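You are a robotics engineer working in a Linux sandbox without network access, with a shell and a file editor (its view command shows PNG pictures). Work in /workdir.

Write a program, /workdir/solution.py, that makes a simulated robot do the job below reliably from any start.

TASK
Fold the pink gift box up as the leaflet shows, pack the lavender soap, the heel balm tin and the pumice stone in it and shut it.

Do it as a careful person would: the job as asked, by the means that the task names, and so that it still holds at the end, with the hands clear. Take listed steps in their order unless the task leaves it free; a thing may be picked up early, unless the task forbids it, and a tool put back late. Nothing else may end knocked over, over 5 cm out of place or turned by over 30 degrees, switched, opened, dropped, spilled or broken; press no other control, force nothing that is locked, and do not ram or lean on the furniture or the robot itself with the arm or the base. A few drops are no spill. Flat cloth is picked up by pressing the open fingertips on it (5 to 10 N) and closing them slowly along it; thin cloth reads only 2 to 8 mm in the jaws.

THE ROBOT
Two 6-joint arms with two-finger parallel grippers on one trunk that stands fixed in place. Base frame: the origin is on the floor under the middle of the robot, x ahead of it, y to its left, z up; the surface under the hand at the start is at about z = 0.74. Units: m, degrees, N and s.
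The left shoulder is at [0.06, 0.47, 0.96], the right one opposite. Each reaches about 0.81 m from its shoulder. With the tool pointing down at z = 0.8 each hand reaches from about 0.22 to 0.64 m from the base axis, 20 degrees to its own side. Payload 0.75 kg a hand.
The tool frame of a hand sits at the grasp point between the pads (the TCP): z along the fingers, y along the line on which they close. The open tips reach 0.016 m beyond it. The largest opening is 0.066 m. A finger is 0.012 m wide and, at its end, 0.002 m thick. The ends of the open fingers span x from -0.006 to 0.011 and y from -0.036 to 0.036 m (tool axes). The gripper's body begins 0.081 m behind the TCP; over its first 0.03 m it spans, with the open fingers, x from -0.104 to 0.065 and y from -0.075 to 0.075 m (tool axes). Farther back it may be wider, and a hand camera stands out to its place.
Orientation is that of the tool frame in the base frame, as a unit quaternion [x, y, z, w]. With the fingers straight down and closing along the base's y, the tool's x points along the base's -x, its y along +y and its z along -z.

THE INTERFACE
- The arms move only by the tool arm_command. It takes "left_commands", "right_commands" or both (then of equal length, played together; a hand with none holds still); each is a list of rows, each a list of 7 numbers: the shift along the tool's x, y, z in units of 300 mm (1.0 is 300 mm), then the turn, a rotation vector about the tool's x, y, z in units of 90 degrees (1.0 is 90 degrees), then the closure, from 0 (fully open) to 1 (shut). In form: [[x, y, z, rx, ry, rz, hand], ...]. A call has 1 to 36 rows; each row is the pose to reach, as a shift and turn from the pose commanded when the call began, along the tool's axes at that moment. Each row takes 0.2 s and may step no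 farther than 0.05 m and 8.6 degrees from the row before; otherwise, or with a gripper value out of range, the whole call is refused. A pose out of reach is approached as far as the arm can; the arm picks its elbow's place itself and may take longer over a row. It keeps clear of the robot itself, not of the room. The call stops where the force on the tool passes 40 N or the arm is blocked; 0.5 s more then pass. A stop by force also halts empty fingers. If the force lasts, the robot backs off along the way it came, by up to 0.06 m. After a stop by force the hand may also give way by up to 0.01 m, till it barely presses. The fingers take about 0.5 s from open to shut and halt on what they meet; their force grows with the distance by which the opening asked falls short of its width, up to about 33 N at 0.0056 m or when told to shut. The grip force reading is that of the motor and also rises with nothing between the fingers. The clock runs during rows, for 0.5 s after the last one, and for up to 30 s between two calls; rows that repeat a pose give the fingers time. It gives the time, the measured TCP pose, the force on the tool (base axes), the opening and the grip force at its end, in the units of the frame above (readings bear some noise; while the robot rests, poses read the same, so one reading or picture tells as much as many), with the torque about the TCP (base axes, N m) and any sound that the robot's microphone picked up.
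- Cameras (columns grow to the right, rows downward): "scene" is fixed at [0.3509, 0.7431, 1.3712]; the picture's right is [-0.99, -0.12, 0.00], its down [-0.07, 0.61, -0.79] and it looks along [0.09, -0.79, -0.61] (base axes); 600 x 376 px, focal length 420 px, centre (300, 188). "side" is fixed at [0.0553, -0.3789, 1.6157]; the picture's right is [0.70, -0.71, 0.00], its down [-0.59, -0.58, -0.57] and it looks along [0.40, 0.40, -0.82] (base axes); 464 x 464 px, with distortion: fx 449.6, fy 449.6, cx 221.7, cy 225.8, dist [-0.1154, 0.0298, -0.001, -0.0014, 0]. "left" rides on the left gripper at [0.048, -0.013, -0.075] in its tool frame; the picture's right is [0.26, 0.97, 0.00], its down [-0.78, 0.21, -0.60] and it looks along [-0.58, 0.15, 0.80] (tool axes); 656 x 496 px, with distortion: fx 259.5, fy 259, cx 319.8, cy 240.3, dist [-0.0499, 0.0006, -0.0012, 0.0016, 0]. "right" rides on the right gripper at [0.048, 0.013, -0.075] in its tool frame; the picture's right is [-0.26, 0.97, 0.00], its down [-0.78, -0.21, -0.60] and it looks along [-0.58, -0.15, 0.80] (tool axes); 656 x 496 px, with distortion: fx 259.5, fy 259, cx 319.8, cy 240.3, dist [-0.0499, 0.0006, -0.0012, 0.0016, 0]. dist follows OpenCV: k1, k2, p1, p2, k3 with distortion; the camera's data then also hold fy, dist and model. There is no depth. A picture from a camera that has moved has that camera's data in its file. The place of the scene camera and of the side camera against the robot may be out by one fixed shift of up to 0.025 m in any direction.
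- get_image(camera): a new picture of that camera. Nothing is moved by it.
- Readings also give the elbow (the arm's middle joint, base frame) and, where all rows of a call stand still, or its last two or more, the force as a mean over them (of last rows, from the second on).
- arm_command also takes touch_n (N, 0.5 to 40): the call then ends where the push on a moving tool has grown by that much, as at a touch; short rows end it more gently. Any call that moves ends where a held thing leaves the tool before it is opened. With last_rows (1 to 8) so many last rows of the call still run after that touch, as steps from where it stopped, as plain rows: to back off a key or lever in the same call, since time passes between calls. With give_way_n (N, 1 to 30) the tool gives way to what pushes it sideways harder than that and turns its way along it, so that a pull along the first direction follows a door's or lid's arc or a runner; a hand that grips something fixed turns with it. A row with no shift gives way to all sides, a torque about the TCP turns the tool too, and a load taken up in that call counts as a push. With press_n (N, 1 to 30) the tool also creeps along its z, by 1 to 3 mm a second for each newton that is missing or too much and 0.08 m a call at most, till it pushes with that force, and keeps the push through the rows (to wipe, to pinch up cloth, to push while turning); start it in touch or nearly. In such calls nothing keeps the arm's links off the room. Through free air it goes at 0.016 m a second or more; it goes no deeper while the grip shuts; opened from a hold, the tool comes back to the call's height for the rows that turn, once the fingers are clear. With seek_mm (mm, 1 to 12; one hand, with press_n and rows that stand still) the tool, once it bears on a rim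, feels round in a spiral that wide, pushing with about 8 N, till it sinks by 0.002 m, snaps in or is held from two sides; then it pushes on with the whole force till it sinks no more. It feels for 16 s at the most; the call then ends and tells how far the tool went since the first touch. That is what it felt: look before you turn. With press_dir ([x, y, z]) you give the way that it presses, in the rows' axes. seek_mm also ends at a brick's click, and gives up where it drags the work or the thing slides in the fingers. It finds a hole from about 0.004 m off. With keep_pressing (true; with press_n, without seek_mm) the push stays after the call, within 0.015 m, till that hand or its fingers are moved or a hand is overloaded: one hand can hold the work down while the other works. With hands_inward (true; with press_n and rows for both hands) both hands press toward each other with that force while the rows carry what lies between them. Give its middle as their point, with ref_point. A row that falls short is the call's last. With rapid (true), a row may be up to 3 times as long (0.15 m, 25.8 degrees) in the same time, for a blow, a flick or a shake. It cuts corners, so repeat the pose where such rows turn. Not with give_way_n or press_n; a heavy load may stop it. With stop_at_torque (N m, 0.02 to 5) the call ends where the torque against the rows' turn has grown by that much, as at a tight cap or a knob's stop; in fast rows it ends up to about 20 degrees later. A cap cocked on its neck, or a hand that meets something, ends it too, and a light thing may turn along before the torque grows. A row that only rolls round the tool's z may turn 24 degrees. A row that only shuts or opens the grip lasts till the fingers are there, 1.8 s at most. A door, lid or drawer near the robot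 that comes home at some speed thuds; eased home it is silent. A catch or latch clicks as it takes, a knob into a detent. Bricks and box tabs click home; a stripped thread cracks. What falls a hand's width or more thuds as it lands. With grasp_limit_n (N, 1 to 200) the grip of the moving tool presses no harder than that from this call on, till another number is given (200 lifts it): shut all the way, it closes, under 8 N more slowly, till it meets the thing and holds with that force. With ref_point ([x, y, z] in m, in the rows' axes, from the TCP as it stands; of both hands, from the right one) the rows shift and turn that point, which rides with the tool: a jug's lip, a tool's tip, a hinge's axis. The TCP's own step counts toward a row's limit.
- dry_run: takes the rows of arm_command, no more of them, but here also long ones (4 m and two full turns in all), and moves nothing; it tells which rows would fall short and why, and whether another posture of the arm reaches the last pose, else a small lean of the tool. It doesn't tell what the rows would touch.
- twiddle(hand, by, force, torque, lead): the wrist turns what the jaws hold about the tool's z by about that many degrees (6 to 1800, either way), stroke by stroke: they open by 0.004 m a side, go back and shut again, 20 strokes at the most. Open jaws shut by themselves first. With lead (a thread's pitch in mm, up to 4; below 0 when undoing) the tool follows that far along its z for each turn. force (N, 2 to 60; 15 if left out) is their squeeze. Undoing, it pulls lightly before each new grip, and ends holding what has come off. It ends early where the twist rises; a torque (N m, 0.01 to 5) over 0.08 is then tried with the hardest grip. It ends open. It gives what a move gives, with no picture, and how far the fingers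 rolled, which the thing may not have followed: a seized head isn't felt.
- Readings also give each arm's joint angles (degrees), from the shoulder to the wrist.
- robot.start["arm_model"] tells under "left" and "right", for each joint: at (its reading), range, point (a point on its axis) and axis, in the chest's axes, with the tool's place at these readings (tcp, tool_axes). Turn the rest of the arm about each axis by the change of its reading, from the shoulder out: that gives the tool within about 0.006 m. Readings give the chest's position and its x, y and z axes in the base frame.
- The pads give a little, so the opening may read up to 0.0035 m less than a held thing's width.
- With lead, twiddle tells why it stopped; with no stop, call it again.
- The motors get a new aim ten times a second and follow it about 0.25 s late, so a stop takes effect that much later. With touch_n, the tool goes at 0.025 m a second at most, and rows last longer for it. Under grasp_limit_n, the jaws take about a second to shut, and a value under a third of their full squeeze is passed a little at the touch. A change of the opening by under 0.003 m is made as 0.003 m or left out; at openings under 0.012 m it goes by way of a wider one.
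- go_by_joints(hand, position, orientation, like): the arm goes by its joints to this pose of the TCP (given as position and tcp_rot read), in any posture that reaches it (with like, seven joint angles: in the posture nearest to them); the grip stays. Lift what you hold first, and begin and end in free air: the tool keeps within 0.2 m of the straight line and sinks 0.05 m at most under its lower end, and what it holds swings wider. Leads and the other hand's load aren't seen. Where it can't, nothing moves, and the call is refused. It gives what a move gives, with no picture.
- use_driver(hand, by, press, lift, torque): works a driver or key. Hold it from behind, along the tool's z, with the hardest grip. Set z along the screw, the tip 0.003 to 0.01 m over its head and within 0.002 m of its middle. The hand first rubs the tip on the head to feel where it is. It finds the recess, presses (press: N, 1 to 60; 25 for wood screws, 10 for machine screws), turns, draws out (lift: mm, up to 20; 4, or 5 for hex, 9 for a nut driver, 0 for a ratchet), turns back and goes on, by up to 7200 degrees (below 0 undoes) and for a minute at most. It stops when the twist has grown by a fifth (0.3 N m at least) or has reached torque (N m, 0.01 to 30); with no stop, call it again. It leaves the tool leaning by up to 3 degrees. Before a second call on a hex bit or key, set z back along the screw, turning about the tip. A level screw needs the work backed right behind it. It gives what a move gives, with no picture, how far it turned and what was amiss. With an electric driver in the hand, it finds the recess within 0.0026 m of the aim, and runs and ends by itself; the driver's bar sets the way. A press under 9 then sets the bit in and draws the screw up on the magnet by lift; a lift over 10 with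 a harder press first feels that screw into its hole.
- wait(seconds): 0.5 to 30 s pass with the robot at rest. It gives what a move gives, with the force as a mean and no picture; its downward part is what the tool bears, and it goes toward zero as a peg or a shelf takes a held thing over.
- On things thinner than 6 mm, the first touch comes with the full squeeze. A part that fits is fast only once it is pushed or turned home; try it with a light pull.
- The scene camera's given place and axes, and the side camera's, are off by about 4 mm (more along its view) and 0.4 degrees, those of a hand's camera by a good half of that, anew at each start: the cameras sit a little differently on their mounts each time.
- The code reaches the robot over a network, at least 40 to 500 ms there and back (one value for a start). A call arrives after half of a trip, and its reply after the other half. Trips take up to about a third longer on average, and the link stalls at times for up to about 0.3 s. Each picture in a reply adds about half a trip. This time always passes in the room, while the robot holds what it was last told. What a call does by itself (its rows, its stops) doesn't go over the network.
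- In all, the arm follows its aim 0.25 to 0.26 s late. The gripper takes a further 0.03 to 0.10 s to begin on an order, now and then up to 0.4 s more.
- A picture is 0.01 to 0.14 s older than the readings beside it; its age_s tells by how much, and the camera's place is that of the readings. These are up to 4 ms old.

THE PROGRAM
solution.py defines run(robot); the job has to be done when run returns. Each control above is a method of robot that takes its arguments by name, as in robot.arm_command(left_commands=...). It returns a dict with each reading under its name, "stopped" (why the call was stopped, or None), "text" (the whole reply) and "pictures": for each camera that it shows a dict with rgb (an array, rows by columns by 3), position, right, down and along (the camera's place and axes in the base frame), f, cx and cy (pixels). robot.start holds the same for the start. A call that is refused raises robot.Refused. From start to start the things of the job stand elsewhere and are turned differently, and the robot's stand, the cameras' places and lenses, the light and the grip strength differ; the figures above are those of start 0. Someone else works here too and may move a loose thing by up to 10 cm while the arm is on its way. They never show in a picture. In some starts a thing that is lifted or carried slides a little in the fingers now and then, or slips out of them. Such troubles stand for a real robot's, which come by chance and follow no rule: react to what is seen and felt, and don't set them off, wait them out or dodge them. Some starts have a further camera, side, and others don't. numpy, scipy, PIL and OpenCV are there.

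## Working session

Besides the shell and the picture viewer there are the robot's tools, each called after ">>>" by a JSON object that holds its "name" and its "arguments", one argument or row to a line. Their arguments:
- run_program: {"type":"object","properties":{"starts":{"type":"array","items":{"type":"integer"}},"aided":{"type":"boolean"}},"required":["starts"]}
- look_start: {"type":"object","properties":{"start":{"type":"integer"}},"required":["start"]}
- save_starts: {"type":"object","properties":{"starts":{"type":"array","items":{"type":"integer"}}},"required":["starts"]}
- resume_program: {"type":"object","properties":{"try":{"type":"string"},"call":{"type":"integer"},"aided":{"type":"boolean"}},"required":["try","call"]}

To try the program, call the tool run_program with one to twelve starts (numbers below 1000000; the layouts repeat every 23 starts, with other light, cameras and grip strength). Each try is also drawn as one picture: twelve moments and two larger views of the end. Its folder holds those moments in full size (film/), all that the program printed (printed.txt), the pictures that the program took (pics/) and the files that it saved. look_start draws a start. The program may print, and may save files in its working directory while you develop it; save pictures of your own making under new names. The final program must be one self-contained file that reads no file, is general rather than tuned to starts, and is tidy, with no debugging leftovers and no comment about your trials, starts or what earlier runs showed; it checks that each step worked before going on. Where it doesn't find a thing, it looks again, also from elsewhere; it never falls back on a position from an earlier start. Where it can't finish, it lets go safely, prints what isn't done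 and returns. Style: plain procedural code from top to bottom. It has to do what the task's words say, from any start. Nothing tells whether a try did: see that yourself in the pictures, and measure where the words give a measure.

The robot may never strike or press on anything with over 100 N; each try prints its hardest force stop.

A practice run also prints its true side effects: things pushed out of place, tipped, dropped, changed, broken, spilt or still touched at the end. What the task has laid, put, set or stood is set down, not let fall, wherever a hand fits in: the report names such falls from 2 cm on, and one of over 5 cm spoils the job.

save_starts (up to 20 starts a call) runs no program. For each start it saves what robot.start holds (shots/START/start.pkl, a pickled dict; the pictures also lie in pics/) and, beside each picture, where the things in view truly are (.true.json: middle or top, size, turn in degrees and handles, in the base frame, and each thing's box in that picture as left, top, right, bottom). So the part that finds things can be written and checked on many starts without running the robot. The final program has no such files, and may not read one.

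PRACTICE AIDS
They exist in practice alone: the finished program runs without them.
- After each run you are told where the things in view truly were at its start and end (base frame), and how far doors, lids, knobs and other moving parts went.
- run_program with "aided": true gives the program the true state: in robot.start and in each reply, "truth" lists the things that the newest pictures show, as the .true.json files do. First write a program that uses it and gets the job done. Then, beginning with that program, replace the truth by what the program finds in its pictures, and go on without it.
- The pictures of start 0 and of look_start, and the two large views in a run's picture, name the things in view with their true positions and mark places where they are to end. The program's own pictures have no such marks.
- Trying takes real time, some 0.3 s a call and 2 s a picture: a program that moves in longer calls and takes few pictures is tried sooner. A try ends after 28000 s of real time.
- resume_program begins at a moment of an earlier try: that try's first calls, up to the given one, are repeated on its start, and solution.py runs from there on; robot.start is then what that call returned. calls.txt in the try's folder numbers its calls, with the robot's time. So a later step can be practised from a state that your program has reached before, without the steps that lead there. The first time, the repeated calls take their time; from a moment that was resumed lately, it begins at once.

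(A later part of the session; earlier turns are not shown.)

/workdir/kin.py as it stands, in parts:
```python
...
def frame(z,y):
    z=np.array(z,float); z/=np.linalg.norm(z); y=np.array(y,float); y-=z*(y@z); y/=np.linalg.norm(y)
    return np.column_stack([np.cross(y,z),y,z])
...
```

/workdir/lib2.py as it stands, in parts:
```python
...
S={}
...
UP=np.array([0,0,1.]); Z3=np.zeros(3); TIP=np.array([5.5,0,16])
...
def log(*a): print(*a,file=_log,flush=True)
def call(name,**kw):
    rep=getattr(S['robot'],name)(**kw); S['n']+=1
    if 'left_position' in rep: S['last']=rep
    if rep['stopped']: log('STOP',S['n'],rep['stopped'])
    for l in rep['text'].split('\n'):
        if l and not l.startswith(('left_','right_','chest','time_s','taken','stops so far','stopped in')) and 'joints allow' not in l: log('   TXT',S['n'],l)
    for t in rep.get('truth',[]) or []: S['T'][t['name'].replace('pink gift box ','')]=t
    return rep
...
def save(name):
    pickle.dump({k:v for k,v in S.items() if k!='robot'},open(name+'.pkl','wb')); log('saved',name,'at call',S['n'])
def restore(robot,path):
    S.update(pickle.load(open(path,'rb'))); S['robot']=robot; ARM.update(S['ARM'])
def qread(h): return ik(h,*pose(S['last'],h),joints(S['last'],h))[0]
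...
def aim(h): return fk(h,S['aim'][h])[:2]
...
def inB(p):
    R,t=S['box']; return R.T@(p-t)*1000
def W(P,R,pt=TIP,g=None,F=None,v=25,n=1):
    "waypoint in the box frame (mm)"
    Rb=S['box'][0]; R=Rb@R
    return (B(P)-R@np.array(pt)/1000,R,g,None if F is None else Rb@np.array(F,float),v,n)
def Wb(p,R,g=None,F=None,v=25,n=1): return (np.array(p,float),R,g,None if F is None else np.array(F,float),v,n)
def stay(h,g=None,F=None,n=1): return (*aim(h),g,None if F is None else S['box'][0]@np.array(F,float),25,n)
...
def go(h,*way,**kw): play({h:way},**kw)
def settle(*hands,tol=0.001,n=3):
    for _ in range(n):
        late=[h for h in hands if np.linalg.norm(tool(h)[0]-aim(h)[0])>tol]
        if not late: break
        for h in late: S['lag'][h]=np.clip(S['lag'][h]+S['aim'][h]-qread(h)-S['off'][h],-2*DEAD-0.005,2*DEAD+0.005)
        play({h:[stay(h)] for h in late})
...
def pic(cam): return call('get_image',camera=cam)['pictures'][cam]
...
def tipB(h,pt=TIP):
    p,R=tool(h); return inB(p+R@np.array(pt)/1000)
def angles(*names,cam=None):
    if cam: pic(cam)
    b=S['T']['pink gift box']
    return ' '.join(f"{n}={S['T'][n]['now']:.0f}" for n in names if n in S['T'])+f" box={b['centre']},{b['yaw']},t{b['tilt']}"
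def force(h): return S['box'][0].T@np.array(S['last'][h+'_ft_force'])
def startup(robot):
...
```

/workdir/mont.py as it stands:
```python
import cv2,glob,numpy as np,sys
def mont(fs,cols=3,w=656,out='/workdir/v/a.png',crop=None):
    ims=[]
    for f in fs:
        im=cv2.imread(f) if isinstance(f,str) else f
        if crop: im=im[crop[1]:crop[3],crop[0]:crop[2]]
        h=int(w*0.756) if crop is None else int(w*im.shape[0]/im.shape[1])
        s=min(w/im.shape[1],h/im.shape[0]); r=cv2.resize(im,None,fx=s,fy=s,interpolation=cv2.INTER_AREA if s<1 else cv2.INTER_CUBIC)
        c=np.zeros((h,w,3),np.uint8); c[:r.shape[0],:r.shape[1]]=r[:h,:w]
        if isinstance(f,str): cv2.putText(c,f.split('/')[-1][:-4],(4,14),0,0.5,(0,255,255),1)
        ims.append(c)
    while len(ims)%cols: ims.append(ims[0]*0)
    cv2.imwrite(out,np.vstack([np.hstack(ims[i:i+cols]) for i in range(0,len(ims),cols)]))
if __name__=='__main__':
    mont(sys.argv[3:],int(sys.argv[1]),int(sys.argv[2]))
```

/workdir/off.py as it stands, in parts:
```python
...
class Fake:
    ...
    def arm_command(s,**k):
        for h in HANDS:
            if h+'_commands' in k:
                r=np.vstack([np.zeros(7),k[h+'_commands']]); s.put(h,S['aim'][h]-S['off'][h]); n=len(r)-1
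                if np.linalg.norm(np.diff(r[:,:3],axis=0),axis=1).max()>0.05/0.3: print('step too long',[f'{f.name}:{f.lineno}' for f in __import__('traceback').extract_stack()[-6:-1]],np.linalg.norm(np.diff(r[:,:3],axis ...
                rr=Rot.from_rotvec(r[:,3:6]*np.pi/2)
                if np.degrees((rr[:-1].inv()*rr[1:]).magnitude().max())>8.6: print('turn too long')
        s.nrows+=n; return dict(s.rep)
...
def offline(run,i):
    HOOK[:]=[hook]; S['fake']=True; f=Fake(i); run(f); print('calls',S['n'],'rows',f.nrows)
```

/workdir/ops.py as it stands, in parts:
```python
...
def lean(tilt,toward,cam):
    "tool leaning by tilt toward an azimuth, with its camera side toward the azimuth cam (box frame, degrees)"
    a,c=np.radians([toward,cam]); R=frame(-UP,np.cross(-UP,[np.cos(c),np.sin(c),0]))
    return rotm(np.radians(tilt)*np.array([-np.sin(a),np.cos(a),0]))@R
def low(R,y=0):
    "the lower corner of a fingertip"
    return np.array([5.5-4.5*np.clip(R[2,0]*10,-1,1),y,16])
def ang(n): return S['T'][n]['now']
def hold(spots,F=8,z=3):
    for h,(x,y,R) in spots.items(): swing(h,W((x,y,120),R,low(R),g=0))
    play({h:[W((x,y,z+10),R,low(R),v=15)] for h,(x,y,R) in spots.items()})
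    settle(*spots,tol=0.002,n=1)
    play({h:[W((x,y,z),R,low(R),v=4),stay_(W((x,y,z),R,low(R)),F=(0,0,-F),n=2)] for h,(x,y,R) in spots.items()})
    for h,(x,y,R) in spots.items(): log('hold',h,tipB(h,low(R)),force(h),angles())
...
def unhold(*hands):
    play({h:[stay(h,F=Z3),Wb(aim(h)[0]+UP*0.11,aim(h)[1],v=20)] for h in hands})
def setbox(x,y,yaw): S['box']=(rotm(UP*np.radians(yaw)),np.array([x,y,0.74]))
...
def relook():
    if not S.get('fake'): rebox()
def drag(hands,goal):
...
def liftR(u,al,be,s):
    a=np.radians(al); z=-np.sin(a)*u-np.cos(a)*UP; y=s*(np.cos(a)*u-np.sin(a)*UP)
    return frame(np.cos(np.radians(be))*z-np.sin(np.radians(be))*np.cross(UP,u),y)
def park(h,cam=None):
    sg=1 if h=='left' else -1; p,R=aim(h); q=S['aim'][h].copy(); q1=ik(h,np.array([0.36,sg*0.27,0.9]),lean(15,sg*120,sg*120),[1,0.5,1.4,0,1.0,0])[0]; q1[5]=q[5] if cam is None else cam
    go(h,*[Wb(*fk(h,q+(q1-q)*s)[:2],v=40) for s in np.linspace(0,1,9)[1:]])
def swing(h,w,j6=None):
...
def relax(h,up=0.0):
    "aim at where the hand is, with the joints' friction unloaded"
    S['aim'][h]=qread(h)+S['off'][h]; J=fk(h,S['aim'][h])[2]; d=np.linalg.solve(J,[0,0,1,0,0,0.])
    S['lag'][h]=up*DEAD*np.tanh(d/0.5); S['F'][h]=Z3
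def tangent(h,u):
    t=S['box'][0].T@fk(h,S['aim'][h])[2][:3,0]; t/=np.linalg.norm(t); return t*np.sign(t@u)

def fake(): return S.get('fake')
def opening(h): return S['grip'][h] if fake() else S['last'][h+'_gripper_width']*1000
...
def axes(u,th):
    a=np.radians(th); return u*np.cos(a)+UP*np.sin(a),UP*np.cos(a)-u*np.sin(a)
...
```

View /workdir/v/a.png

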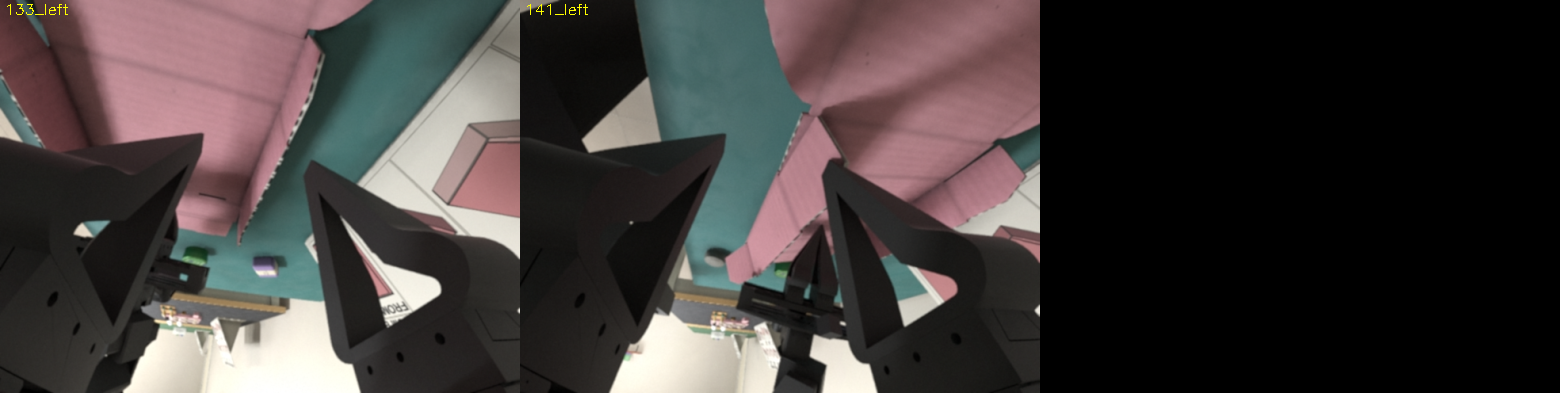

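```bash
cd /workdir && cat >> ops.py <<'E'
def ear(h,sx,sy,top=150,wait=5,b=36,z=33):
    name=('left' if sx<0 else 'right')+(' front ear' if sy<0 else ' back ear'); side=name.split()[0]+' side'
    a0=-15 if fake() else ang(name)
    def w(psi,g,z=z,v=25,n=1):
        a=np.radians(psi); d=np.array([-sx*np.sin(a),sy*np.cos(a),0])
        return W(np.array([sx*91.5,sy*73.3,z])+b*d,frame(-UP,np.cross(-UP,d*sx)),g=g,v=v,n=n)
    swing(h,w(a0,44,110)); go(h,w(a0,44,62),w(a0,44,v=10)); settle(h,tol=0.002,n=1)
    go(h,w(a0,0,n=5),w(a0,0,n=2)); m=f'{name} {a0} w={opening(h):.1f} {tipB(h)}'
    go(h,*[w(p,0) for p in np.linspace(a0,top,30)[1:]]); m+=f' | {tipB(h)} plan {inB(aim(h)[0]+aim(h)[1]@TIP/1000)} w={opening(h):.1f} T={S["last"][h+"_wrist_torque"][2]} '+('' if fake() else f'{ang(name):.0f} side {ang(side):.0f}')
    call('wait',seconds=wait); m+='' if fake() else f' {ang(name):.0f}'
    go(h,*[w(p,0) for p in np.linspace(top,88,12)[1:]],w(88,30,n=4),w(88,30,62,v=10),w(88,30,110)); log(m,angles(name,side)); S['ang'][name]=90
E
cat > solution.py <<'E'
import sys; sys.path.insert(0,'/workdir')
from ops import *
def run(robot):
    if fake(): startup(robot); S['ang']={'left side':90,'right side':90}; setbox(0.408,0.041,1); hold({'left':(40,14,lean(22,85,-130))},F=10)
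    else: restore(robot,'/workdir/runs/021_start6/E.pkl')
    unhold('left'); park('left'); hold({'right':(0,-150,lean(22,-100,99))},F=8); relook()
    for sx in (1,-1): ear('left',sx,1); relook(); pic('left')
    park('left'); unhold('right'); park('right'); hold({'left':(0,150,lean(22,100,-100))},F=8); relook(); save('E')
    for sx in (1,-1): ear('right',sx,-1); relook(); pic('right')
    park('right'); pic('scene'); pic('right'); save('F'); log(angles(*[n for n in PANELS if 'ear' in n or 'side' in n]))
if __name__=='__main__':
    import off; off.offline(run,int(sys.argv[1]))
E
python3 solution.py 6
```

```text
Traceback (most recent call last):
  File "/workdir/solution.py", line 12, in <module>
    import off; off.offline(run,int(sys.argv[1]))
                ~~~~~~~~~~~^^^^^^^^^^^^^^^^^^^^^^
  File "/workdir/off.py", line 65, in offline
    HOOK[:]=[hook]; S['fake']=True; f=Fake(i); run(f); print('calls',S['n'],'rows',f.nrows)
                                               ~~~^^^
  File "/workdir/solution.py", line 9, in run
    for sx in (1,-1): ear('right',sx,-1); relook(); pic('right')
                      ~~~^^^^^^^^^^^^^^^
  File "/workdir/ops.py", line 144, in ear
    swing(h,w(a0,44,110)); go(h,w(a0,44,62),w(a0,44,v=10)); settle(h,tol=0.002,n=1)
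    ~~~~~^^^^^^^^^^^^^^^^
  File "/workdir/ops.py", line 46, in swing
    if best is None: raise RuntimeError(f'no posture {h} {w[0]}')
                     ^^^^^^^^^^^^^^^^^^^^^^^^^^^^^^^^^^^^^^^^^^^^
RuntimeError: no posture right [ 0.5 -0.1  0.9]
```

```bash
cd /workdir && sed -i "s/    unhold('left'); park('left'); hold({'right':(0,-150/    go('left',stay('left',F=(0,0,-6),n=3)); drag(['left'],np.array([0.394,-0.003,1])); unhold('left'); park('left'); relook(); hold({'right':(0,-150/" solution.py && python3 solution.py 6
```

```text
calls 63 rows 586
```

>>> {"name": "resume_program", "arguments": {
  "try": "021_start6",
  "call": 88,
  "aided": true
}}

```text
start 6: the program crashed; ended at 331 s after 34 calls; force stops 0; side effects: gift box lid is still touched; gift box right front ear is still touched; picture: runs/024_start6/film.png
truly, at the start (base frame, m): pink gift box middle [0.462, -0.007, 0.741], turned 1.0 degrees; lavender soap middle [0.606, -0.235, 0.752], turned -60.0 degrees; pink gift box inside top [0.462, -0.005, 0.743], turned 1.0 degrees; heel balm tin middle [0.452, -0.24, 0.752], turned -107.0 degrees; pumice stone middle [0.298, -0.241, 0.751], turned -73.0 degrees; pink gift box left side middle [0.346, -0.008, 0.741], turned to 0.0 degrees (shut 90.0, open 0.0); pink gift box left back ear middle [0.345, 0.092, 0.741], turned to 0.0 degrees (shut 90.0, open 0.0); pink gift box back wall middle [0.46, 0.094, 0.741], turned to -0.0 degrees (shut 90.0, open 0.0); pink gift box left front ear middle [0.347, -0.11, 0.741], turned to -0.0 degrees (shut 90.0, open 0.0); pink gift box left lid wing middle [0.354, 0.191, 0.741], turned to 0.0 degrees (shut 90.0, open 0.0); pink gift box lid middle [0.459, 0.19, 0.741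], turned to 0.0 degrees (shut 90.0, open 0.0); pink gift box front wall middle [0.463, -0.107, 0.741], turned to -0.0 degrees (shut 90.0, open 0.0); pink gift box wall top middle [0.463, -0.135, 0.741], turned to -0.0 degrees (shut 90.0, open 0.0); pink gift box right side middle [0.577, -0.005, 0.741], turned to 0.0 degrees (shut 90.0, open 0.0); pink gift box inner wall middle [0.463, -0.162, 0.741], turned to 0.0 degrees (shut 90.0, open 0.0); pink gift box right back ear middle [0.576, 0.095, 0.741], turned to 0.0 degrees (shut 90.0, open 0.0)
truly, at the end (base frame, m): pink gift box middle [0.402, 0.008, 0.742], turned 1.0 degrees; lavender soap middle [0.606, -0.235, 0.752], turned -60.0 degrees; pink gift box inside top [0.402, 0.009, 0.743], turned 1.0 degrees; heel balm tin middle [0.452, -0.24, 0.752], turned -107.0 degrees; pumice stone middle [0.298, -0.241, 0.751], turned -73.0 degrees; pink gift box right front ear middle [0.499, -0.093, 0.766], turned to -7.7 degrees (shut 90.0, open 0.0); pink gift box lid middle [0.4, 0.204, 0.741], turned to 0.0 degrees (shut 90.0, open 0.0); pink gift box back wall middle [0.401, 0.109, 0.741], turned to 0.1 degrees (shut 90.0, open 0.0); pink gift box front wall middle [0.404, -0.093, 0.742], turned to -0.4 degrees (shut 90.0, open 0.0); pink gift box right side middle [0.494, 0.009, 0.766], turned to 90.1 degrees (shut 90.0, open 0.0); pink gift box left back ear middle [0.337, 0.081, 0.765], turned to 87.9 degrees (shut 90.0, open 0.0); pink gift box right back ear middle [0.466, 0.083, 0.765], turned to 86.9 degrees (shut 90.0, open 0.0); pink gift box wall top middle [0.404, -0.12, 0.742], turned to 0.4 degrees (shut 90.0, open 0.0); pink gift box left lid wing middle [0.294, 0.206, 0.742], turned to 1.1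 degrees (shut 90.0, open 0.0); pink gift box right lid wing middle [0.505, 0.208, 0.742], turned to 1.2 degrees (shut 90.0, open 0.0); pink gift box inner wall middle [0.404, -0.147, 0.742], turned to 0.4 degrees (shut 90.0, open 0.0)
truly, parts that move: pink gift box left side turns from 90 (shut) to 0 (open) degrees: 0 at the start, 0 to 90 on the way, 90 at the end; pink gift box left back ear turns from 90 (shut) to 0 (open) degrees: 0 at the start, -25.4 to 150.3 on the way, 87.9 at the end; pink gift box back wall turns from 90 (shut) to 0 (open) degrees: -0 at the start, -0.2 to 0.4 on the way, 0.1 at the end; pink gift box left front ear turns from 90 (shut) to 0 (open) degrees: -0 at the start, -25.1 to -0 on the way, -25.1 at the end; pink gift box left lid wing turns from 90 (shut) to 0 (open) degrees: 0 at the start, 0 to 1.1 on the way, 1.1 at the end; pink gift box lid turns from 90 (shut) to 0 (open) degrees: 0 at the start, 0 to 0.1 on the way, 0 at the end; pink gift box front wall turns from 90 (shut) to 0 (open) degrees: -0 at the start, -1.6 to -0 on the way, -0.4 at the end; pink gift box wall top turns from 90 (shut) to 0 (open) degrees: -0 at the start, -0.1 to 0.5 on the way, 0.4 at the end
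Traceback (most recent call last):
  File "solution.py", line 9, in run
    for sx in (1,-1): ear('right',sx,-1); relook(); pic('right')
                      ~~~^^^^^^^^^^^^^^^
  File "/workdir/ops.py", line 146, in ear
    go(h,*[w(p,0) for p in np.linspace(a0,top,30)[1:]]); m+=f' | {tipB(h)} plan {inB(aim(h)[0]+aim(h)[1]@TIP/1000)} w={opening(h):.1f} T={S["last"][h+"_wrist_torque"][2]} '+('' if fake() else f'{ang(name):.0f} side {ang(side):.0f}')
    ~~^^^^^^^^^^^^^^^^^^^^^^^^^^^^^^^^^^^^^^^^^^^^^^^^^
  File "/workdir/lib2.py", line 78, in go
    def go(h,*way,**kw): play({h:way},**kw)
                         ~~~~^^^^^^^^^^^^^^
  File "/workdir/lib2.py", line 62, in play
    if e>5e-4: raise RuntimeError(f'unreachable {h} {p*1000} {np.degrees(q1)} {e}')
               ^^^^^^^^^^^^^^^^^^^^^^^^^^^^^^^^^^^^^^^^^^^^^^^^^^^^^^^^^^^^^^^^^^^^
RuntimeError: unreachable right [480.1 -37.5 789. ] [ 45.8  70.   21.5   0.   87.5 104.8] 0.010687957053717913
```

```bash
cd /workdir && ./L 1 330; python3 mont.py 3 520 runs/024_start6/pics/*.png
```

```text
/workdir/runs/024_start6
dragged [0.4 -0. 1.] box=[0.405, 0.008, 0.741],0.0,t0 [(([35.4, 13.5, 3.]), ([49.1, 23.2, 3.3]))]
hold right [0. -150.6 5.] [-4.5 -5.5 21.5] box=[0.405, 0.007, 0.742],1.0,t0
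right back ear -7.9 w=2.0 [95.5 110.8 27.8] | [70.5 41.6 28.5] plan [73.5 42.1 33.] w=2.0 T=-0.1 148 side 88 149 right back ear=87 right side=85 box=[0.403, 0.008, 0.742],1.0,t0
left back ear -25.1 w=2.0 [-106.5 105.4 31.9] | [-72.7 40.6 32.5] plan [-73.5 42.1 33.] w=2.0 T=0.14 150 side 89 150 left back ear=88 left side=90 box=[0.403, 0.008, 0.742],1.0,t0
hold left [0.6 149.3 3.6] [-1.9 2.5 15.8] box=[0.403, 0.008, 0.742],1.0,t0
saved E at call 118
```

View /workdir/v/a.png

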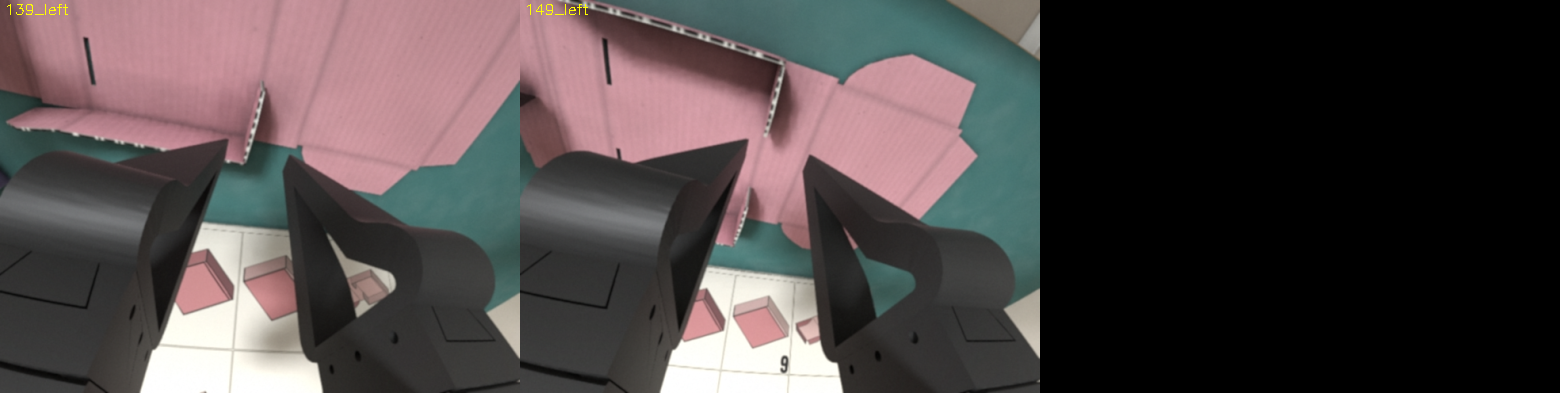

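```bash
cd /workdir && cat >> ops.py <<'E'
FRONT=np.array([0,-1.,0])
def chain(x,wall,roll,r):
    "a point on the outer face of the inner wall, with the face's axes"
    e,n=axes(FRONT,wall+roll)
    return np.array([x,-76.5,1.5])+48.2*axes(FRONT,wall)[0]+6.7*axes(FRONT,wall+roll/2)[0]+r*e-1.5*n,e,n
def fr(): return '' if fake() else ' '.join(f'{ang(n):.0f}' for n in ('front wall','wall top','inner wall','left front ear','right front ear','left side','right side'))+angles()
def front1(h,al=24,be=-12,s=1,N=8,x=0):
    u=FRONT; O=np.array([x,-76.5,1.5]); L=101; R=liftR(u,al,be,s); pt=low(R,33*s)
    def tip(): return tipB(h,low(R,opening(h)/2*s))
    swing(h,W(O+(L+4)*u+100*UP,R,pt,g=66))
    go(h,W(O+(L+4)*u+30*UP,R,pt,g=66,F=Z3),W(O+(L+4)*u+6*UP,R,pt,v=10)); settle(h)
    go(h,W(O+(L+4)*u-2*UP,R,pt,v=3,F=(0,0,-1))); m=f'front touch {tip()}'
    relax(h,0.5); go(h,stay(h),stay(h,F=tangent(h,-u)*4,n=3)); S['aim'][h]=qread(h)+S['off'][h]; log(m,tip())
    P=tipB(h,pt); L1=(P-O)@u
    def arc(th):
        e,n=axes(u,th); return W(P+L1*(e-u)-e*np.interp(th,[30,60],[0,12]),R,pt,F=-np.interp(th,[30,60],[N,0])*e+n*min(2.5,th/5),v=10)
    go(h,stay(h,F=-N*u,n=2),*[arc(t) for t in [1,3,6,10,15,20,25,30]]); log('  30',tip(),force(h),fr())
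    go(h,*[arc(t) for t in range(35,61,5)]); log('  60',tip(),force(h),fr())
    def w(wall,roll,F,g):
        P,e,n=chain(x,wall,roll,33); return W(P,R,low(R,g/2*s),g=g,F=F*n,v=8)
    go(h,w(70,5,2.5,66),w(80,5,2.5,55),w(88,10,3,45)); log('  90',tip(),force(h),fr())
    go(h,w(90,25,4,35),w(90,45,4,30)); log('  135',tip(),force(h),fr()); call('wait',seconds=3)
    go(h,w(90,25,2,35),w(80,15,0,45),w(60,10,0,66),w(45,5,0,66),W((x,-175,75),R,pt),W((x,-175,130),R,pt)); log('  free',fr())
def front2(h,be=-12,s=1,x=0):
    def w(wall,roll,F,g=0,al=30,r=33,v=8):
        R=liftR(FRONT,al,be,s); P,e,n=chain(x,wall,roll,r); return W(P,R,(5.5,-s*(g/2+np.interp(roll,[80,120],[2,0])),16),g=g,F=F*n,v=v)
    def tip(): return tipB(h,(5.5,-s*opening(h)/2,16))
    R=liftR(FRONT,30,be,s); go(h,W((x,-175,130),R,g=0),W((x,-175,65),R))
    go(h,w(45,5,0),w(60,10,1.5),w(75,15,2),w(88,25,3)); log('  up',tip(),force(h),fr())
    for roll,g,al,F in ((50,0,25,4),(75,20,12,4),(95,48,8,4),(115,46,6,4),(135,38,4,3),(155,26,0,1),(170,14,0,0),(180,0,0,0)):
        go(h,w(90,roll,F,g,al,v=5),stay(h,n=1)); log('  roll',roll,chain(x,90,roll,33)[0],tip(),f'{opening(h):.1f}',force(h),fr())
    pic(h); go(h,stay(h,g=40,n=4)); log('  open',fr()); p,R=aim(h); go(h,Wb(p+UP*0.1,R)); log('  free',fr())
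E
cat > solution.py <<'E'
import sys; sys.path.insert(0,'/workdir')
from ops import *
def run(robot):
    if fake(): startup(robot); S['ang']={'left side':90,'right side':90,'left back ear':90,'right back ear':90}; setbox(0.403,0.008,1); hold({'left':(0,150,lean(22,100,-100))},F=8)
    else: restore(robot,'/workdir/runs/024_start6/E.pkl')
    drag(['left'],np.array([0.375,-0.01,1]))
    for sx in (1,-1): ear('right',sx,-1); relook()
    park('right'); unhold('left'); hold({'left':(0,30,lean(28,100,-100))},F=12); relook(); save('F')
    front1('right'); relook(); pic('right'); save('G')
    front2('right'); park('right'); pic('scene'); pic('right'); save('H')
if __name__=='__main__':
    import off; off.offline(run,int(sys.argv[1]))
E
python3 solution.py 6
```

```text
Traceback (most recent call last):
  File "/workdir/solution.py", line 12, in <module>
    import off; off.offline(run,int(sys.argv[1]))
                ~~~~~~~~~~~^^^^^^^^^^^^^^^^^^^^^^
  File "/workdir/off.py", line 65, in offline
    HOOK[:]=[hook]; S['fake']=True; f=Fake(i); run(f); print('calls',S['n'],'rows',f.nrows)
                                               ~~~^^^
  File "/workdir/solution.py", line 9, in run
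    front1('right'); relook(); pic('right'); save('G')
    ~~~~~~^^^^^^^^^
  File "/workdir/ops.py", line 159, in front1
    go(h,W(O+(L+4)*u+30*UP,R,pt,g=66,F=Z3),W(O+(L+4)*u+6*UP,R,pt,v=10)); settle(h)
    ~~^^^^^^^^^^^^^^^^^^^^^^^^^^^^^^^^^^^^^^^^^^^^^^^^^^^^^^^^^^^^^^^^^
  File "/workdir/lib2.py", line 78, in go
    def go(h,*way,**kw): play({h:way},**kw)
                         ~~~~^^^^^^^^^^^^^^
  File "/workdir/lib2.py", line 62, in play
    if e>5e-4: raise RuntimeError(f'unreachable {h} {p*1000} {np.degrees(q1)} {e}')
               ^^^^^^^^^^^^^^^^^^^^^^^^^^^^^^^^^^^^^^^^^^^^^^^^^^^^^^^^^^^^^^^^^^^^
RuntimeError: unreachable right [ 373.4 -167.7  799. ] [  39.1   22.3  120.1   39.7   16.8 -175. ] 0.0019822545099996876
```

```bash
cd /workdir && for be in 0 12; do for s in 1 -1; do echo "be $be s $s"; sed -i -E "s/front1\('right'[^)]*\)/front1('right',be=$be,s=$s)/; s/front2\('right'[^)]*\)/front2('right',be=$be,s=$s)/" solution.py; python3 solution.py 6 2>&1 | tail -8 | grep -v '^    \|File' ; done; done
```

```text
be 0 s 1
RuntimeError: unreachable right [ 372.3 -167.9  799.5] [  35.1   25.5  112.5   37.3   33.7 -175. ] 0.00300490323697452
be 0 s -1
  tight ['front2:179', 'run:10', 'offline:65'] {'hands': 23}
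  tight ['front2:179', 'run:10', 'offline:65'] {'hands': 15}
  tight ['front2:179', 'run:10', 'offline:65'] {'hands': 2}
  tight ['front2:179', 'run:10', 'offline:65'] {'hands': 6}
  tight ['front2:179', 'run:10', 'offline:65'] {'hands': 5}
calls 64 rows 550
be 12 s 1
RuntimeError: unreachable right [ 371.3 -168.7  801.1] [  32.1   30.4  103.8   35.8   50.  -175. ] 0.0031133018599543666
be 12 s -1
  tight ['front2:179', 'run:10', 'offline:65'] {'hands': 24}
  tight ['front2:179', 'run:10', 'offline:65'] {'hands': 16}
  tight ['front2:179', 'run:10', 'offline:65'] {'hands': 3}
  tight ['front2:179', 'run:10', 'offline:65'] {'hands': 6}
  tight ['front2:179', 'run:10', 'offline:65'] {'hands': 5}
calls 64 rows 550
```

```bash
cd /workdir && sed -i -E "s/front1\('right'[^)]*\)/front1('right',be=6,s=-1)/; s/    front2\('right'[^)]*\)/    unhold('left'); hold({'left':(0,58,lean(36,95,-95))},F=12); relook(); save('G'); front2('right',be=6,s=-1)/; s/\(0,30,lean\(28,100,-100\)\)/(0,25,lean(32,95,-95))/" solution.py; python3 solution.py 6 2>&1 | tail -8
```

```text
  tight ['hold:14', 'run:10', 'offline:65'] {'l.table': 21}
calls 68 rows 575
```

>>> {"name": "resume_program", "arguments": {
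  "try": "024_start6",
  "call": 118,
  "aided": true
}}

```text
start 6: the program ran to its end; ended at 472 s after 56 calls; force stops 0; side effects: gift box is still touched; picture: runs/025_start6/film.png
truly, at the start (base frame, m): pink gift box middle [0.462, -0.007, 0.741], turned 1.0 degrees; lavender soap middle [0.606, -0.235, 0.752], turned -60.0 degrees; pink gift box inside top [0.462, -0.005, 0.743], turned 1.0 degrees; heel balm tin middle [0.452, -0.24, 0.752], turned -107.0 degrees; pumice stone middle [0.298, -0.241, 0.751], turned -73.0 degrees; pink gift box left side middle [0.346, -0.008, 0.741], turned to 0.0 degrees (shut 90.0, open 0.0); pink gift box left back ear middle [0.345, 0.092, 0.741], turned to 0.0 degrees (shut 90.0, open 0.0); pink gift box back wall middle [0.46, 0.094, 0.741], turned to -0.0 degrees (shut 90.0, open 0.0); pink gift box left front ear middle [0.347, -0.11, 0.741], turned to -0.0 degrees (shut 90.0, open 0.0); pink gift box left lid wing middle [0.354, 0.191, 0.741], turned to 0.0 degrees (shut 90.0, open 0.0); pink gift box lid middle [0.459, 0.19, 0.741], turned to 0.0 degrees (shut 90.0, open 0.0); pink gift box front wall middle [0.463, -0.107, 0.741], turned to -0.0 degrees (shut 90.0, open 0.0); pink gift box wall top middle [0.463, -0.135, 0.741], turned to -0.0 degrees (shut 90.0, open 0.0); pink gift box right side middle [0.577, -0.005, 0.741], turned to 0.0 degrees (shut 90.0, open 0.0); pink gift box inner wall middle [0.463, -0.162, 0.741], turned to 0.0 degrees (shut 90.0, open 0.0); pink gift box right back ear middle [0.576, 0.095, 0.741], turned to 0.0 degrees (shut 90.0, open 0.0)
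truly, at the end (base frame, m): pink gift box middle [0.387, -0.01, 0.741], turned 3.0 degrees; lavender soap middle [0.606, -0.235, 0.752], turned -60.0 degrees; pink gift box inside top [0.387, -0.008, 0.743], turned 3.0 degrees; heel balm tin middle [0.452, -0.24, 0.752], turned -107.0 degrees; pumice stone middle [0.298, -0.241, 0.751], turned -73.0 degrees; pink gift box back wall middle [0.382, 0.091, 0.742], turned to 0.0 degrees (shut 90.0, open 0.0); pink gift box right back ear middle [0.45, 0.068, 0.768], turned to 86.8 degrees (shut 90.0, open 0.0); pink gift box left back ear middle [0.319, 0.061, 0.765], turned to 87.8 degrees (shut 90.0, open 0.0); pink gift box right side middle [0.481, -0.005, 0.766], turned to 85.5 degrees (shut 90.0, open 0.0); pink gift box left side middle [0.296, -0.014, 0.766], turned to 89.9 degrees (shut 90.0, open 0.0); pink gift box lid middle [0.378, 0.187, 0.742], turned to -0.0 degrees (shut 90.0, open 0.0); pink gift box left front ear middle [0.329, -0.087, 0.766], turned to 87.3 degrees (shut 90.0, open 0.0); pink gift box right front ear middle [0.455, -0.082, 0.768], turned to 85.9 degrees (shut 90.0, open 0.0); pink gift box right lid wing middle [0.483, 0.195, 0.742], turned to 1.2 degrees (shut 90.0, open 0.0); pink gift box left lid wing middle [0.272, 0.184, 0.742], turned to 1.1 degrees (shut 90.0, open 0.0); pink gift box front wall middle [0.392, -0.11, 0.743], turned to 4.7 degrees (shut 90.0, open 0.0)
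truly, parts that move: pink gift box left side turns from 90 (shut) to 0 (open) degrees: 0 at the start, 0 to 90.3 on the way, 89.9 at the end; pink gift box left back ear turns from 90 (shut) to 0 (open) degrees: 0 at the start, -25.4 to 150.3 on the way, 87.8 at the end; pink gift box back wall turns from 90 (shut) to 0 (open) degrees: -0 at the start, -0.2 to 0.8 on the way, 0 at the end; pink gift box left front ear turns from 90 (shut) to 0 (open) degrees: -0 at the start, -25.2 to 149.3 on the way, 87.3 at the end; pink gift box left lid wing turns from 90 (shut) to 0 (open) degrees: 0 at the start, 0 to 1.1 on the way, 1.1 at the end; pink gift box lid turns from 90 (shut) to 0 (open) degrees: 0 at the start, 0 to 0.1 on the way, -0 at the end; pink gift box front wall turns from 90 (shut) to 0 (open) degrees: -0 at the start, -1.6 to 19.5 on the way, 4.7 at the end; pink gift box wall top turns from 90 (shut) to 0 (open) degrees: -0 at the start, -0.1 to 15.4 on the way, 4.9 at the end
```

```bash
cd /workdir && ./L 1 330; python3 mont.py 2 600 runs/025_start6/pics/*.png
```

```text
/workdir/runs/025_start6
dragged [0.4 -0. 1.] box=[0.386, -0.006, 0.742],3.0,t0 [(([0., 150., 3.]), ([3.9, 152.8, 4.]))]
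right front ear -7.9 w=2.0 [93.3 -111. 27.1] | [72.2 -44.2 29.] plan [73.5 -42.1 33.] w=2.2 T=0.43 147 side 88 147 right front ear=86 right side=86 box=[0.385, -0.006, 0.742],3.0,t0
left front ear -25.1 w=2.0 [-107.3 -106.5 30.9] | [-72.4 -40.5 32.2] plan [-73.5 -42.1 33.] w=2.0 T=-0.12 149 side 90 149 left front ear=87 left side=90 box=[0.385, -0.006, 0.742],3.0,t0
hold left [0.4 23.6 4.] [-2.4 2.9 20.9] box=[0.386, -0.007, 0.741],3.0,t0
saved F at call 139
front touch [-4.3 -181.6 2.2] [-7.5 -178.2 2.8]
 30 [-7.7 -158.7 57.1] [-0.8 -7.1 -2.6] 20 15 14 87 86 90 86 box=[0.386, -0.007, 0.741],3.0,t0
 60 [-7.7 -114.7 84.8] [-6.6 -4.8 1.] 4 5 -1 87 86 90 86 box=[0.386, -0.007, 0.741],3.0,t0
 90 [-5. -67.5 88.3] [-5.8 -6.1 0.6] 4 5 -1 87 86 90 86 box=[0.386, -0.007, 0.741],3.0,t0
 135 [-5.7 -46.1 74.7] [-6.9 -5.6 0.9] 4 5 -1 87 86 90 86 box=[0.386, -0.007, 0.741],3.0,t0
 free 4 5 -1 87 86 90 86 box=[0.386, -0.007, 0.741],3.0,t0
saved G at call 153
hold left [2.7 57.9 4.4] [-2.8 5.5 22.5] box=[0.387, -0.009, 0.741],3.0,t0
saved G at call 158
 up [-3.9 -62. 84.5] [-6. -5.6 1.3] 5 5 -1 87 86 90 86 box=[0.387, -0.009, 0.741],3.0,t0
 roll 50 [0. -49.4 78.1] [-1.9 -66.7 80.5] 0.0 [7. 5. -2.9] 5 5 -1 87 86 90 86 box=[0.387, -0.009, 0.741],3.0,t0
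 roll 75 [0. -40.9 65.] [-2.2 -60.9 81.9] 19.9 [7.4 5.9 -3.1] 5 5 -1 87 86 90 86 box=[0.387, -0.009, 0.741],3.0,t0
 roll 95 [0. -38.6 52.8] [-0.6 -52.4 87.5] 47.9 [6.7 5.3 -2.9] 5 5 -1 87 86 90 86 box=[0.387, -0.009, 0.741],3.0,t0
 roll 115 [0. -40.3 40.7] [1.5 -56.1 84.9] 45.1 [6.8 5.2 -3.1] 5 5 -1 87 86 90 86 box=[0.387, -0.009, 0.741],3.0,t0
 roll 135 [0. -45.9 30.] [2.8 -58. 87.8] 38.9 [6.5 6. -2.3] 5 5 -1 87 86 90 86 box=[0.387, -0.009, 0.741],3.0,t0
 roll 155 [0. -54.7 21.9] [2.1 -59. 90.] 26.9 [6.7 5.2 -2.9] 5 5 -1 87 86 90 86 box=[0.387, -0.009, 0.741],3.0,t0
 roll 170 [0. -62.6 18.] [2.9 -62.3 89.7] 15.1 [7.4 4.9 -3.2] 5 5 -1 87 86 90 86 box=[0.387, -0.009, 0.741],3.0,t0
 roll 180 [0. -68.3 16.7] [1.5 -67.2 85.2] 0.0 [7. 5.6 -2.] 5 5 -1 87 86 90 86 box=[0.387, -0.009, 0.741],3.0,t0
 open 5 5 -1 87 86 90 86 box=[0.387, -0.009, 0.741],3.0,t0
 free 5 5 -1 87 86 90 86 box=[0.387, -0.009, 0.741],3.0,t0
saved H at call 174
```

View /workdir/v/a.png

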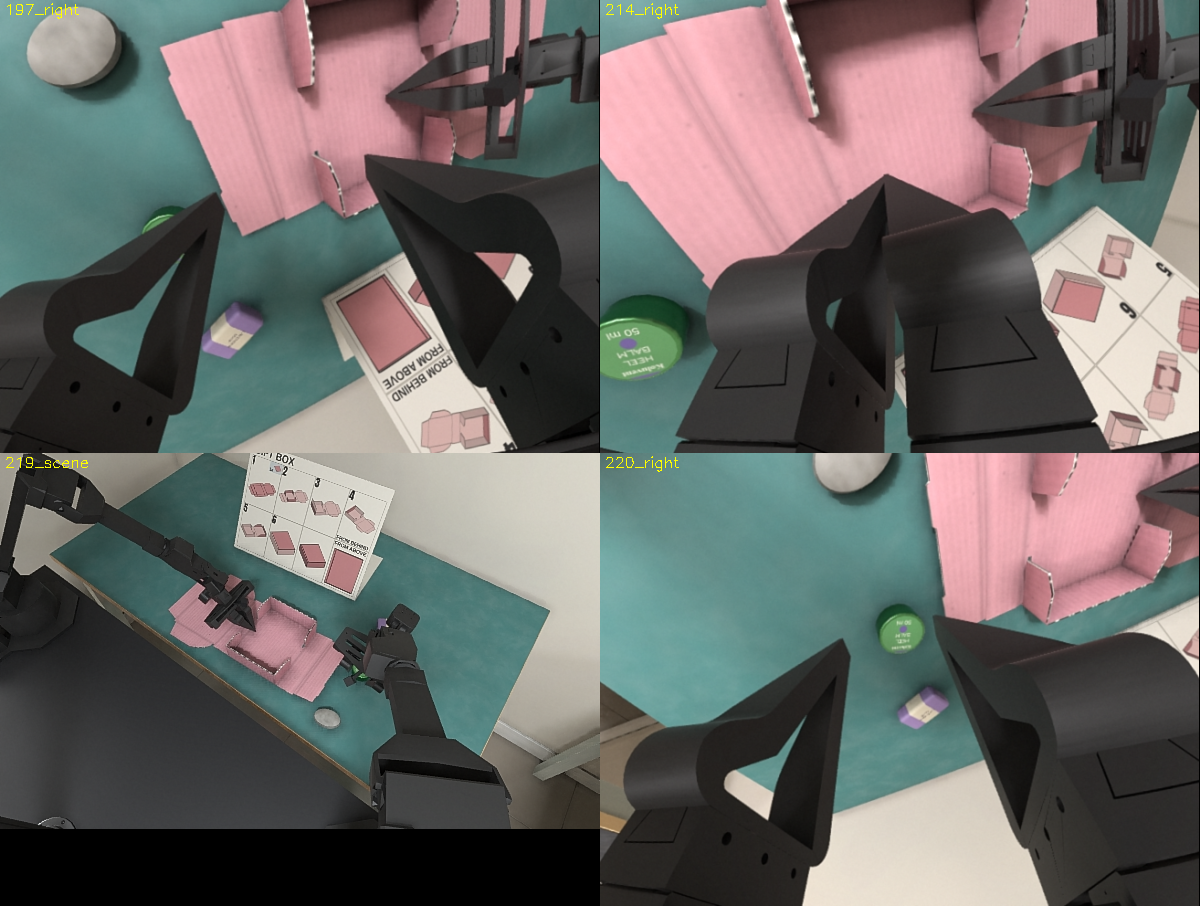

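```bash
cd /workdir && cat > solution.py <<'E'
import sys; sys.path.insert(0,'/workdir')
from ops import *
def run(robot):
    restore(robot,'/workdir/runs/025_start6/G.pkl'); h='right'; s=-1
    R=liftR(FRONT,30,6,s); go(h,W((0,-175,130),R,g=0),W((0,-175,65),R))
    R=liftR(FRONT,5,6,s); p,R1=W((0,-60,30),R)[:2]; p0,R0=S['cmd'][h]
    rows=[list(map(float,[*(R0.T@(p-p0)/0.3*k),*(Rot.from_matrix(R0.T@R1).as_rotvec()/(np.pi/2)*k),1])) for k in np.linspace(0,1,11)[1:]]
    rep=robot.dry_run(right_commands=rows); log({k:v for k,v in rep.items() if k not in('truth','pictures')})
    rep=robot.arm_command(right_commands=rows); log(rep['text'])
E
```

```text
(no output)
```

>>> {"name": "resume_program", "arguments": {
  "try": "025_start6",
  "call": 158,
  "aided": true
}}

```text
start 6: the program ran to its end; ended at 435 s after 3 calls; force stops 0; side effects: gift box is still touched; picture: runs/026_start6/film.png
truly, at the start (base frame, m): pink gift box middle [0.462, -0.007, 0.741], turned 1.0 degrees; lavender soap middle [0.606, -0.235, 0.752], turned -60.0 degrees; pink gift box inside top [0.462, -0.005, 0.743], turned 1.0 degrees; heel balm tin middle [0.452, -0.24, 0.752], turned -107.0 degrees; pumice stone middle [0.298, -0.241, 0.751], turned -73.0 degrees; pink gift box left side middle [0.346, -0.008, 0.741], turned to 0.0 degrees (shut 90.0, open 0.0); pink gift box left back ear middle [0.345, 0.092, 0.741], turned to 0.0 degrees (shut 90.0, open 0.0); pink gift box back wall middle [0.46, 0.094, 0.741], turned to -0.0 degrees (shut 90.0, open 0.0); pink gift box left front ear middle [0.347, -0.11, 0.741], turned to -0.0 degrees (shut 90.0, open 0.0); pink gift box left lid wing middle [0.354, 0.191, 0.741], turned to 0.0 degrees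 (shut 90.0, open 0.0); pink gift box lid middle [0.459, 0.19, 0.741], turned to 0.0 degrees (shut 90.0, open 0.0); pink gift box front wall middle [0.463, -0.107, 0.741], turned to -0.0 degrees (shut 90.0, open 0.0); pink gift box wall top middle [0.463, -0.135, 0.741], turned to -0.0 degrees (shut 90.0, open 0.0); pink gift box right side middle [0.577, -0.005, 0.741], turned to 0.0 degrees (shut 90.0, open 0.0); pink gift box inner wall middle [0.463, -0.162, 0.741], turned to 0.0 degrees (shut 90.0, open 0.0); pink gift box right back ear middle [0.576, 0.095, 0.741], turned to 0.0 degrees (shut 90.0, open 0.0)
truly, at the end (base frame, m): pink gift box middle [0.387, -0.009, 0.741], turned 3.0 degrees; lavender soap middle [0.606, -0.235, 0.752], turned -60.0 degrees; pink gift box inside top [0.387, -0.008, 0.743], turned 3.0 degrees; heel balm tin middle [0.452, -0.24, 0.752], turned -107.0 degrees; pumice stone middle [0.298, -0.241, 0.751], turned -73.0 degrees; pink gift box back wall middle [0.382, 0.091, 0.742], turned to 0.0 degrees (shut 90.0, open 0.0); pink gift box front wall middle [0.392, -0.11, 0.743], turned to 4.7 degrees (shut 90.0, open 0.0); pink gift box right front ear middle [0.455, -0.081, 0.768], turned to 86.0 degrees (shut 90.0, open 0.0); pink gift box right back ear middle [0.45, 0.069, 0.768], turned to 86.8 degrees (shut 90.0, open 0.0); pink gift box wall top middle [0.394, -0.137, 0.746], turned to 4.9 degrees (shut 90.0, open 0.0); pink gift box left back ear middle [0.319, 0.062, 0.765], turned to 87.8 degrees (shut 90.0, open 0.0); pink gift box left front ear middle [0.329, -0.087, 0.766], turned to 87.3 degrees (shut 90.0, open 0.0); pink gift box inner wall middle [0.395, -0.164, 0.75], turned to -1.4 degrees (shut 90.0,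 open 0.0); pink gift box right side middle [0.481, -0.005, 0.766], turned to 85.5 degrees (shut 90.0, open 0.0); pink gift box left side middle [0.296, -0.014, 0.766], turned to 89.9 degrees (shut 90.0, open 0.0); pink gift box lid middle [0.378, 0.187, 0.742], turned to -0.0 degrees (shut 90.0, open 0.0)
truly, parts that move: pink gift box left side turns from 90 (shut) to 0 (open) degrees: 0 at the start, 0 to 90.3 on the way, 89.9 at the end; pink gift box left back ear turns from 90 (shut) to 0 (open) degrees: 0 at the start, 0 to 87.9 on the way, 87.8 at the end; pink gift box back wall turns from 90 (shut) to 0 (open) degrees: -0 at the start, -0 to 0.8 on the way, 0 at the end; pink gift box left front ear turns from 90 (shut) to 0 (open) degrees: -0 at the start, -25.2 to 149.3 on the way, 87.3 at the end; pink gift box left lid wing turns from 90 (shut) to 0 (open) degrees: 0 at the start, 0 to 1.1 on the way, 1.1 at the end; pink gift box lid turns from 90 (shut) to 0 (open) degrees: 0 at the start, 0 to 0.1 on the way, -0 at the end; pink gift box front wall turns from 90 (shut) to 0 (open) degrees: -0 at the start, -0.6 to 19.5 on the way, 4.7 at the end; pink gift box wall top turns from 90 (shut) to 0 (open) degrees: -0 at the start, -0 to 15.4 on the way, 4.9 at the end
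```

```bash
cd /workdir && cat $(ls -dt runs/* | head -1)/log.txt | cut -c1-2500
```

```text
{'stopped': None, 'text': 'every row is in reach', 'every row is in reach': ''}
time_s: 435.4
left_position: [0.3894, 0.0671, 0.7584]
left_tcp_rot: [-0.665, 0.678, -0.259, -0.177]
left_ft_force: [-1.8, 2.4, 20.3]
left_wrist_torque: [-0.09, 0.01, 0.02]
left_gripper_width: 0.0
left_finger_force: 19.1
left_joint angles: [42.8, 39.2, 0.0, 102.8, 71.7, 22.3, 67.3]
left_elbow: [0.233, 0.3099, 1.1551]
right_position: [0.3934, -0.0762, 0.7753]
right_tcp_rot: [-0.028, 0.997, 0.035, -0.06]
right_ft_force: [-6.5, -7.3, 1.2]
right_wrist_torque: [0.1, -0.05, 0.03]
right_gripper_width: 0.0
right_finger_force: 19.3
right_joint angles: [46.8, 47.2, 0.0, 72.0, 8.7, 63.0, 39.4]
right_elbow: [0.239, -0.28, 1.12]
right joints allow a turn about the tool's z of: [130.0, -210.0]
chest position: [-0.0002, 0.0001, 0.9599]
chest axes: [[1.0, 0.0, 0.0003], [0.0, 1.0, 0.0], [-0.0003, 0.0, 1.0]]
```

```bash
cd /workdir && python3 - <<'E'
s=open('ops.py').read()
a=s.index("    def arc(th):\n        e,n=axes(u,th); return W(P+L1*(e-u)-e*np"); b=s.index("    def w(wall,roll,F,g):")
s=s[:a]+'''    def arc(th):
        e,n=axes(u,th*1.2); return W(P+L1*(axes(u,th)[0]-u)-e*3*th/30,R,pt,F=-N*e+n*min(2.5,th/5),v=10)
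    go(h,stay(h,F=-N*u,n=2),*[arc(t) for t in [1,3,6,10,15,20,25,30,33]]); log('  33',tip(),force(h),fr()); call('wait',seconds=2); log('  33',tip(),force(h),fr())
    go(h,W(O+(L+5)*u+45*UP,R,pt,F=Z3,v=6),W(O+(L+14)*u+20*UP,R,pt,v=8),W(O+(L+10)*u+1*UP,R,pt,v=8)); settle(h); log('  out',tip(),fr())
    def under(wall,roll,F,d):
        P,e,n=chain(x,wall,roll,46); return W(P+d*R[:,2],R,pt,F=F[0]*e+F[1]*n,v=6)
    go(h,under(5,5,(-2,0),9),under(15,12,(-3,1),11),under(30,15,(-2,2),13)); log('  under',tip(),force(h),fr())
    go(h,under(45,15,(0,2.5),14)); log('  45',tip(),force(h),fr())
'''+s[b:]
s=s.replace("go(h,w(70,5,2.5,66),w(80,5,2.5,55),w(88,10,3,45))","go(h,w(60,15,2.5,66),w(75,15,2.5,60),w(88,15,3,45))")
s=s.replace("go(h,w(90,roll,F,g,al,v=5),stay(h,n=1))","go(h,w(90,roll,F,g,al,v=5))")
open('ops.py','w').write(s)
E
cat > solution.py <<'E'
import sys; sys.path.insert(0,'/workdir')
from ops import *
def run(robot):
    restore(robot,'/workdir/runs/025_start6/F.pkl')
    front1('right',be=6,s=-1); relook(); pic('right')
    unhold('left'); hold({'left':(0,58,lean(36,95,-95))},F=12); relook(); save('G'); front2('right',be=6,s=-1); park('right'); pic('scene'); pic('right'); save('H')
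E
```

```text
(no output)
```

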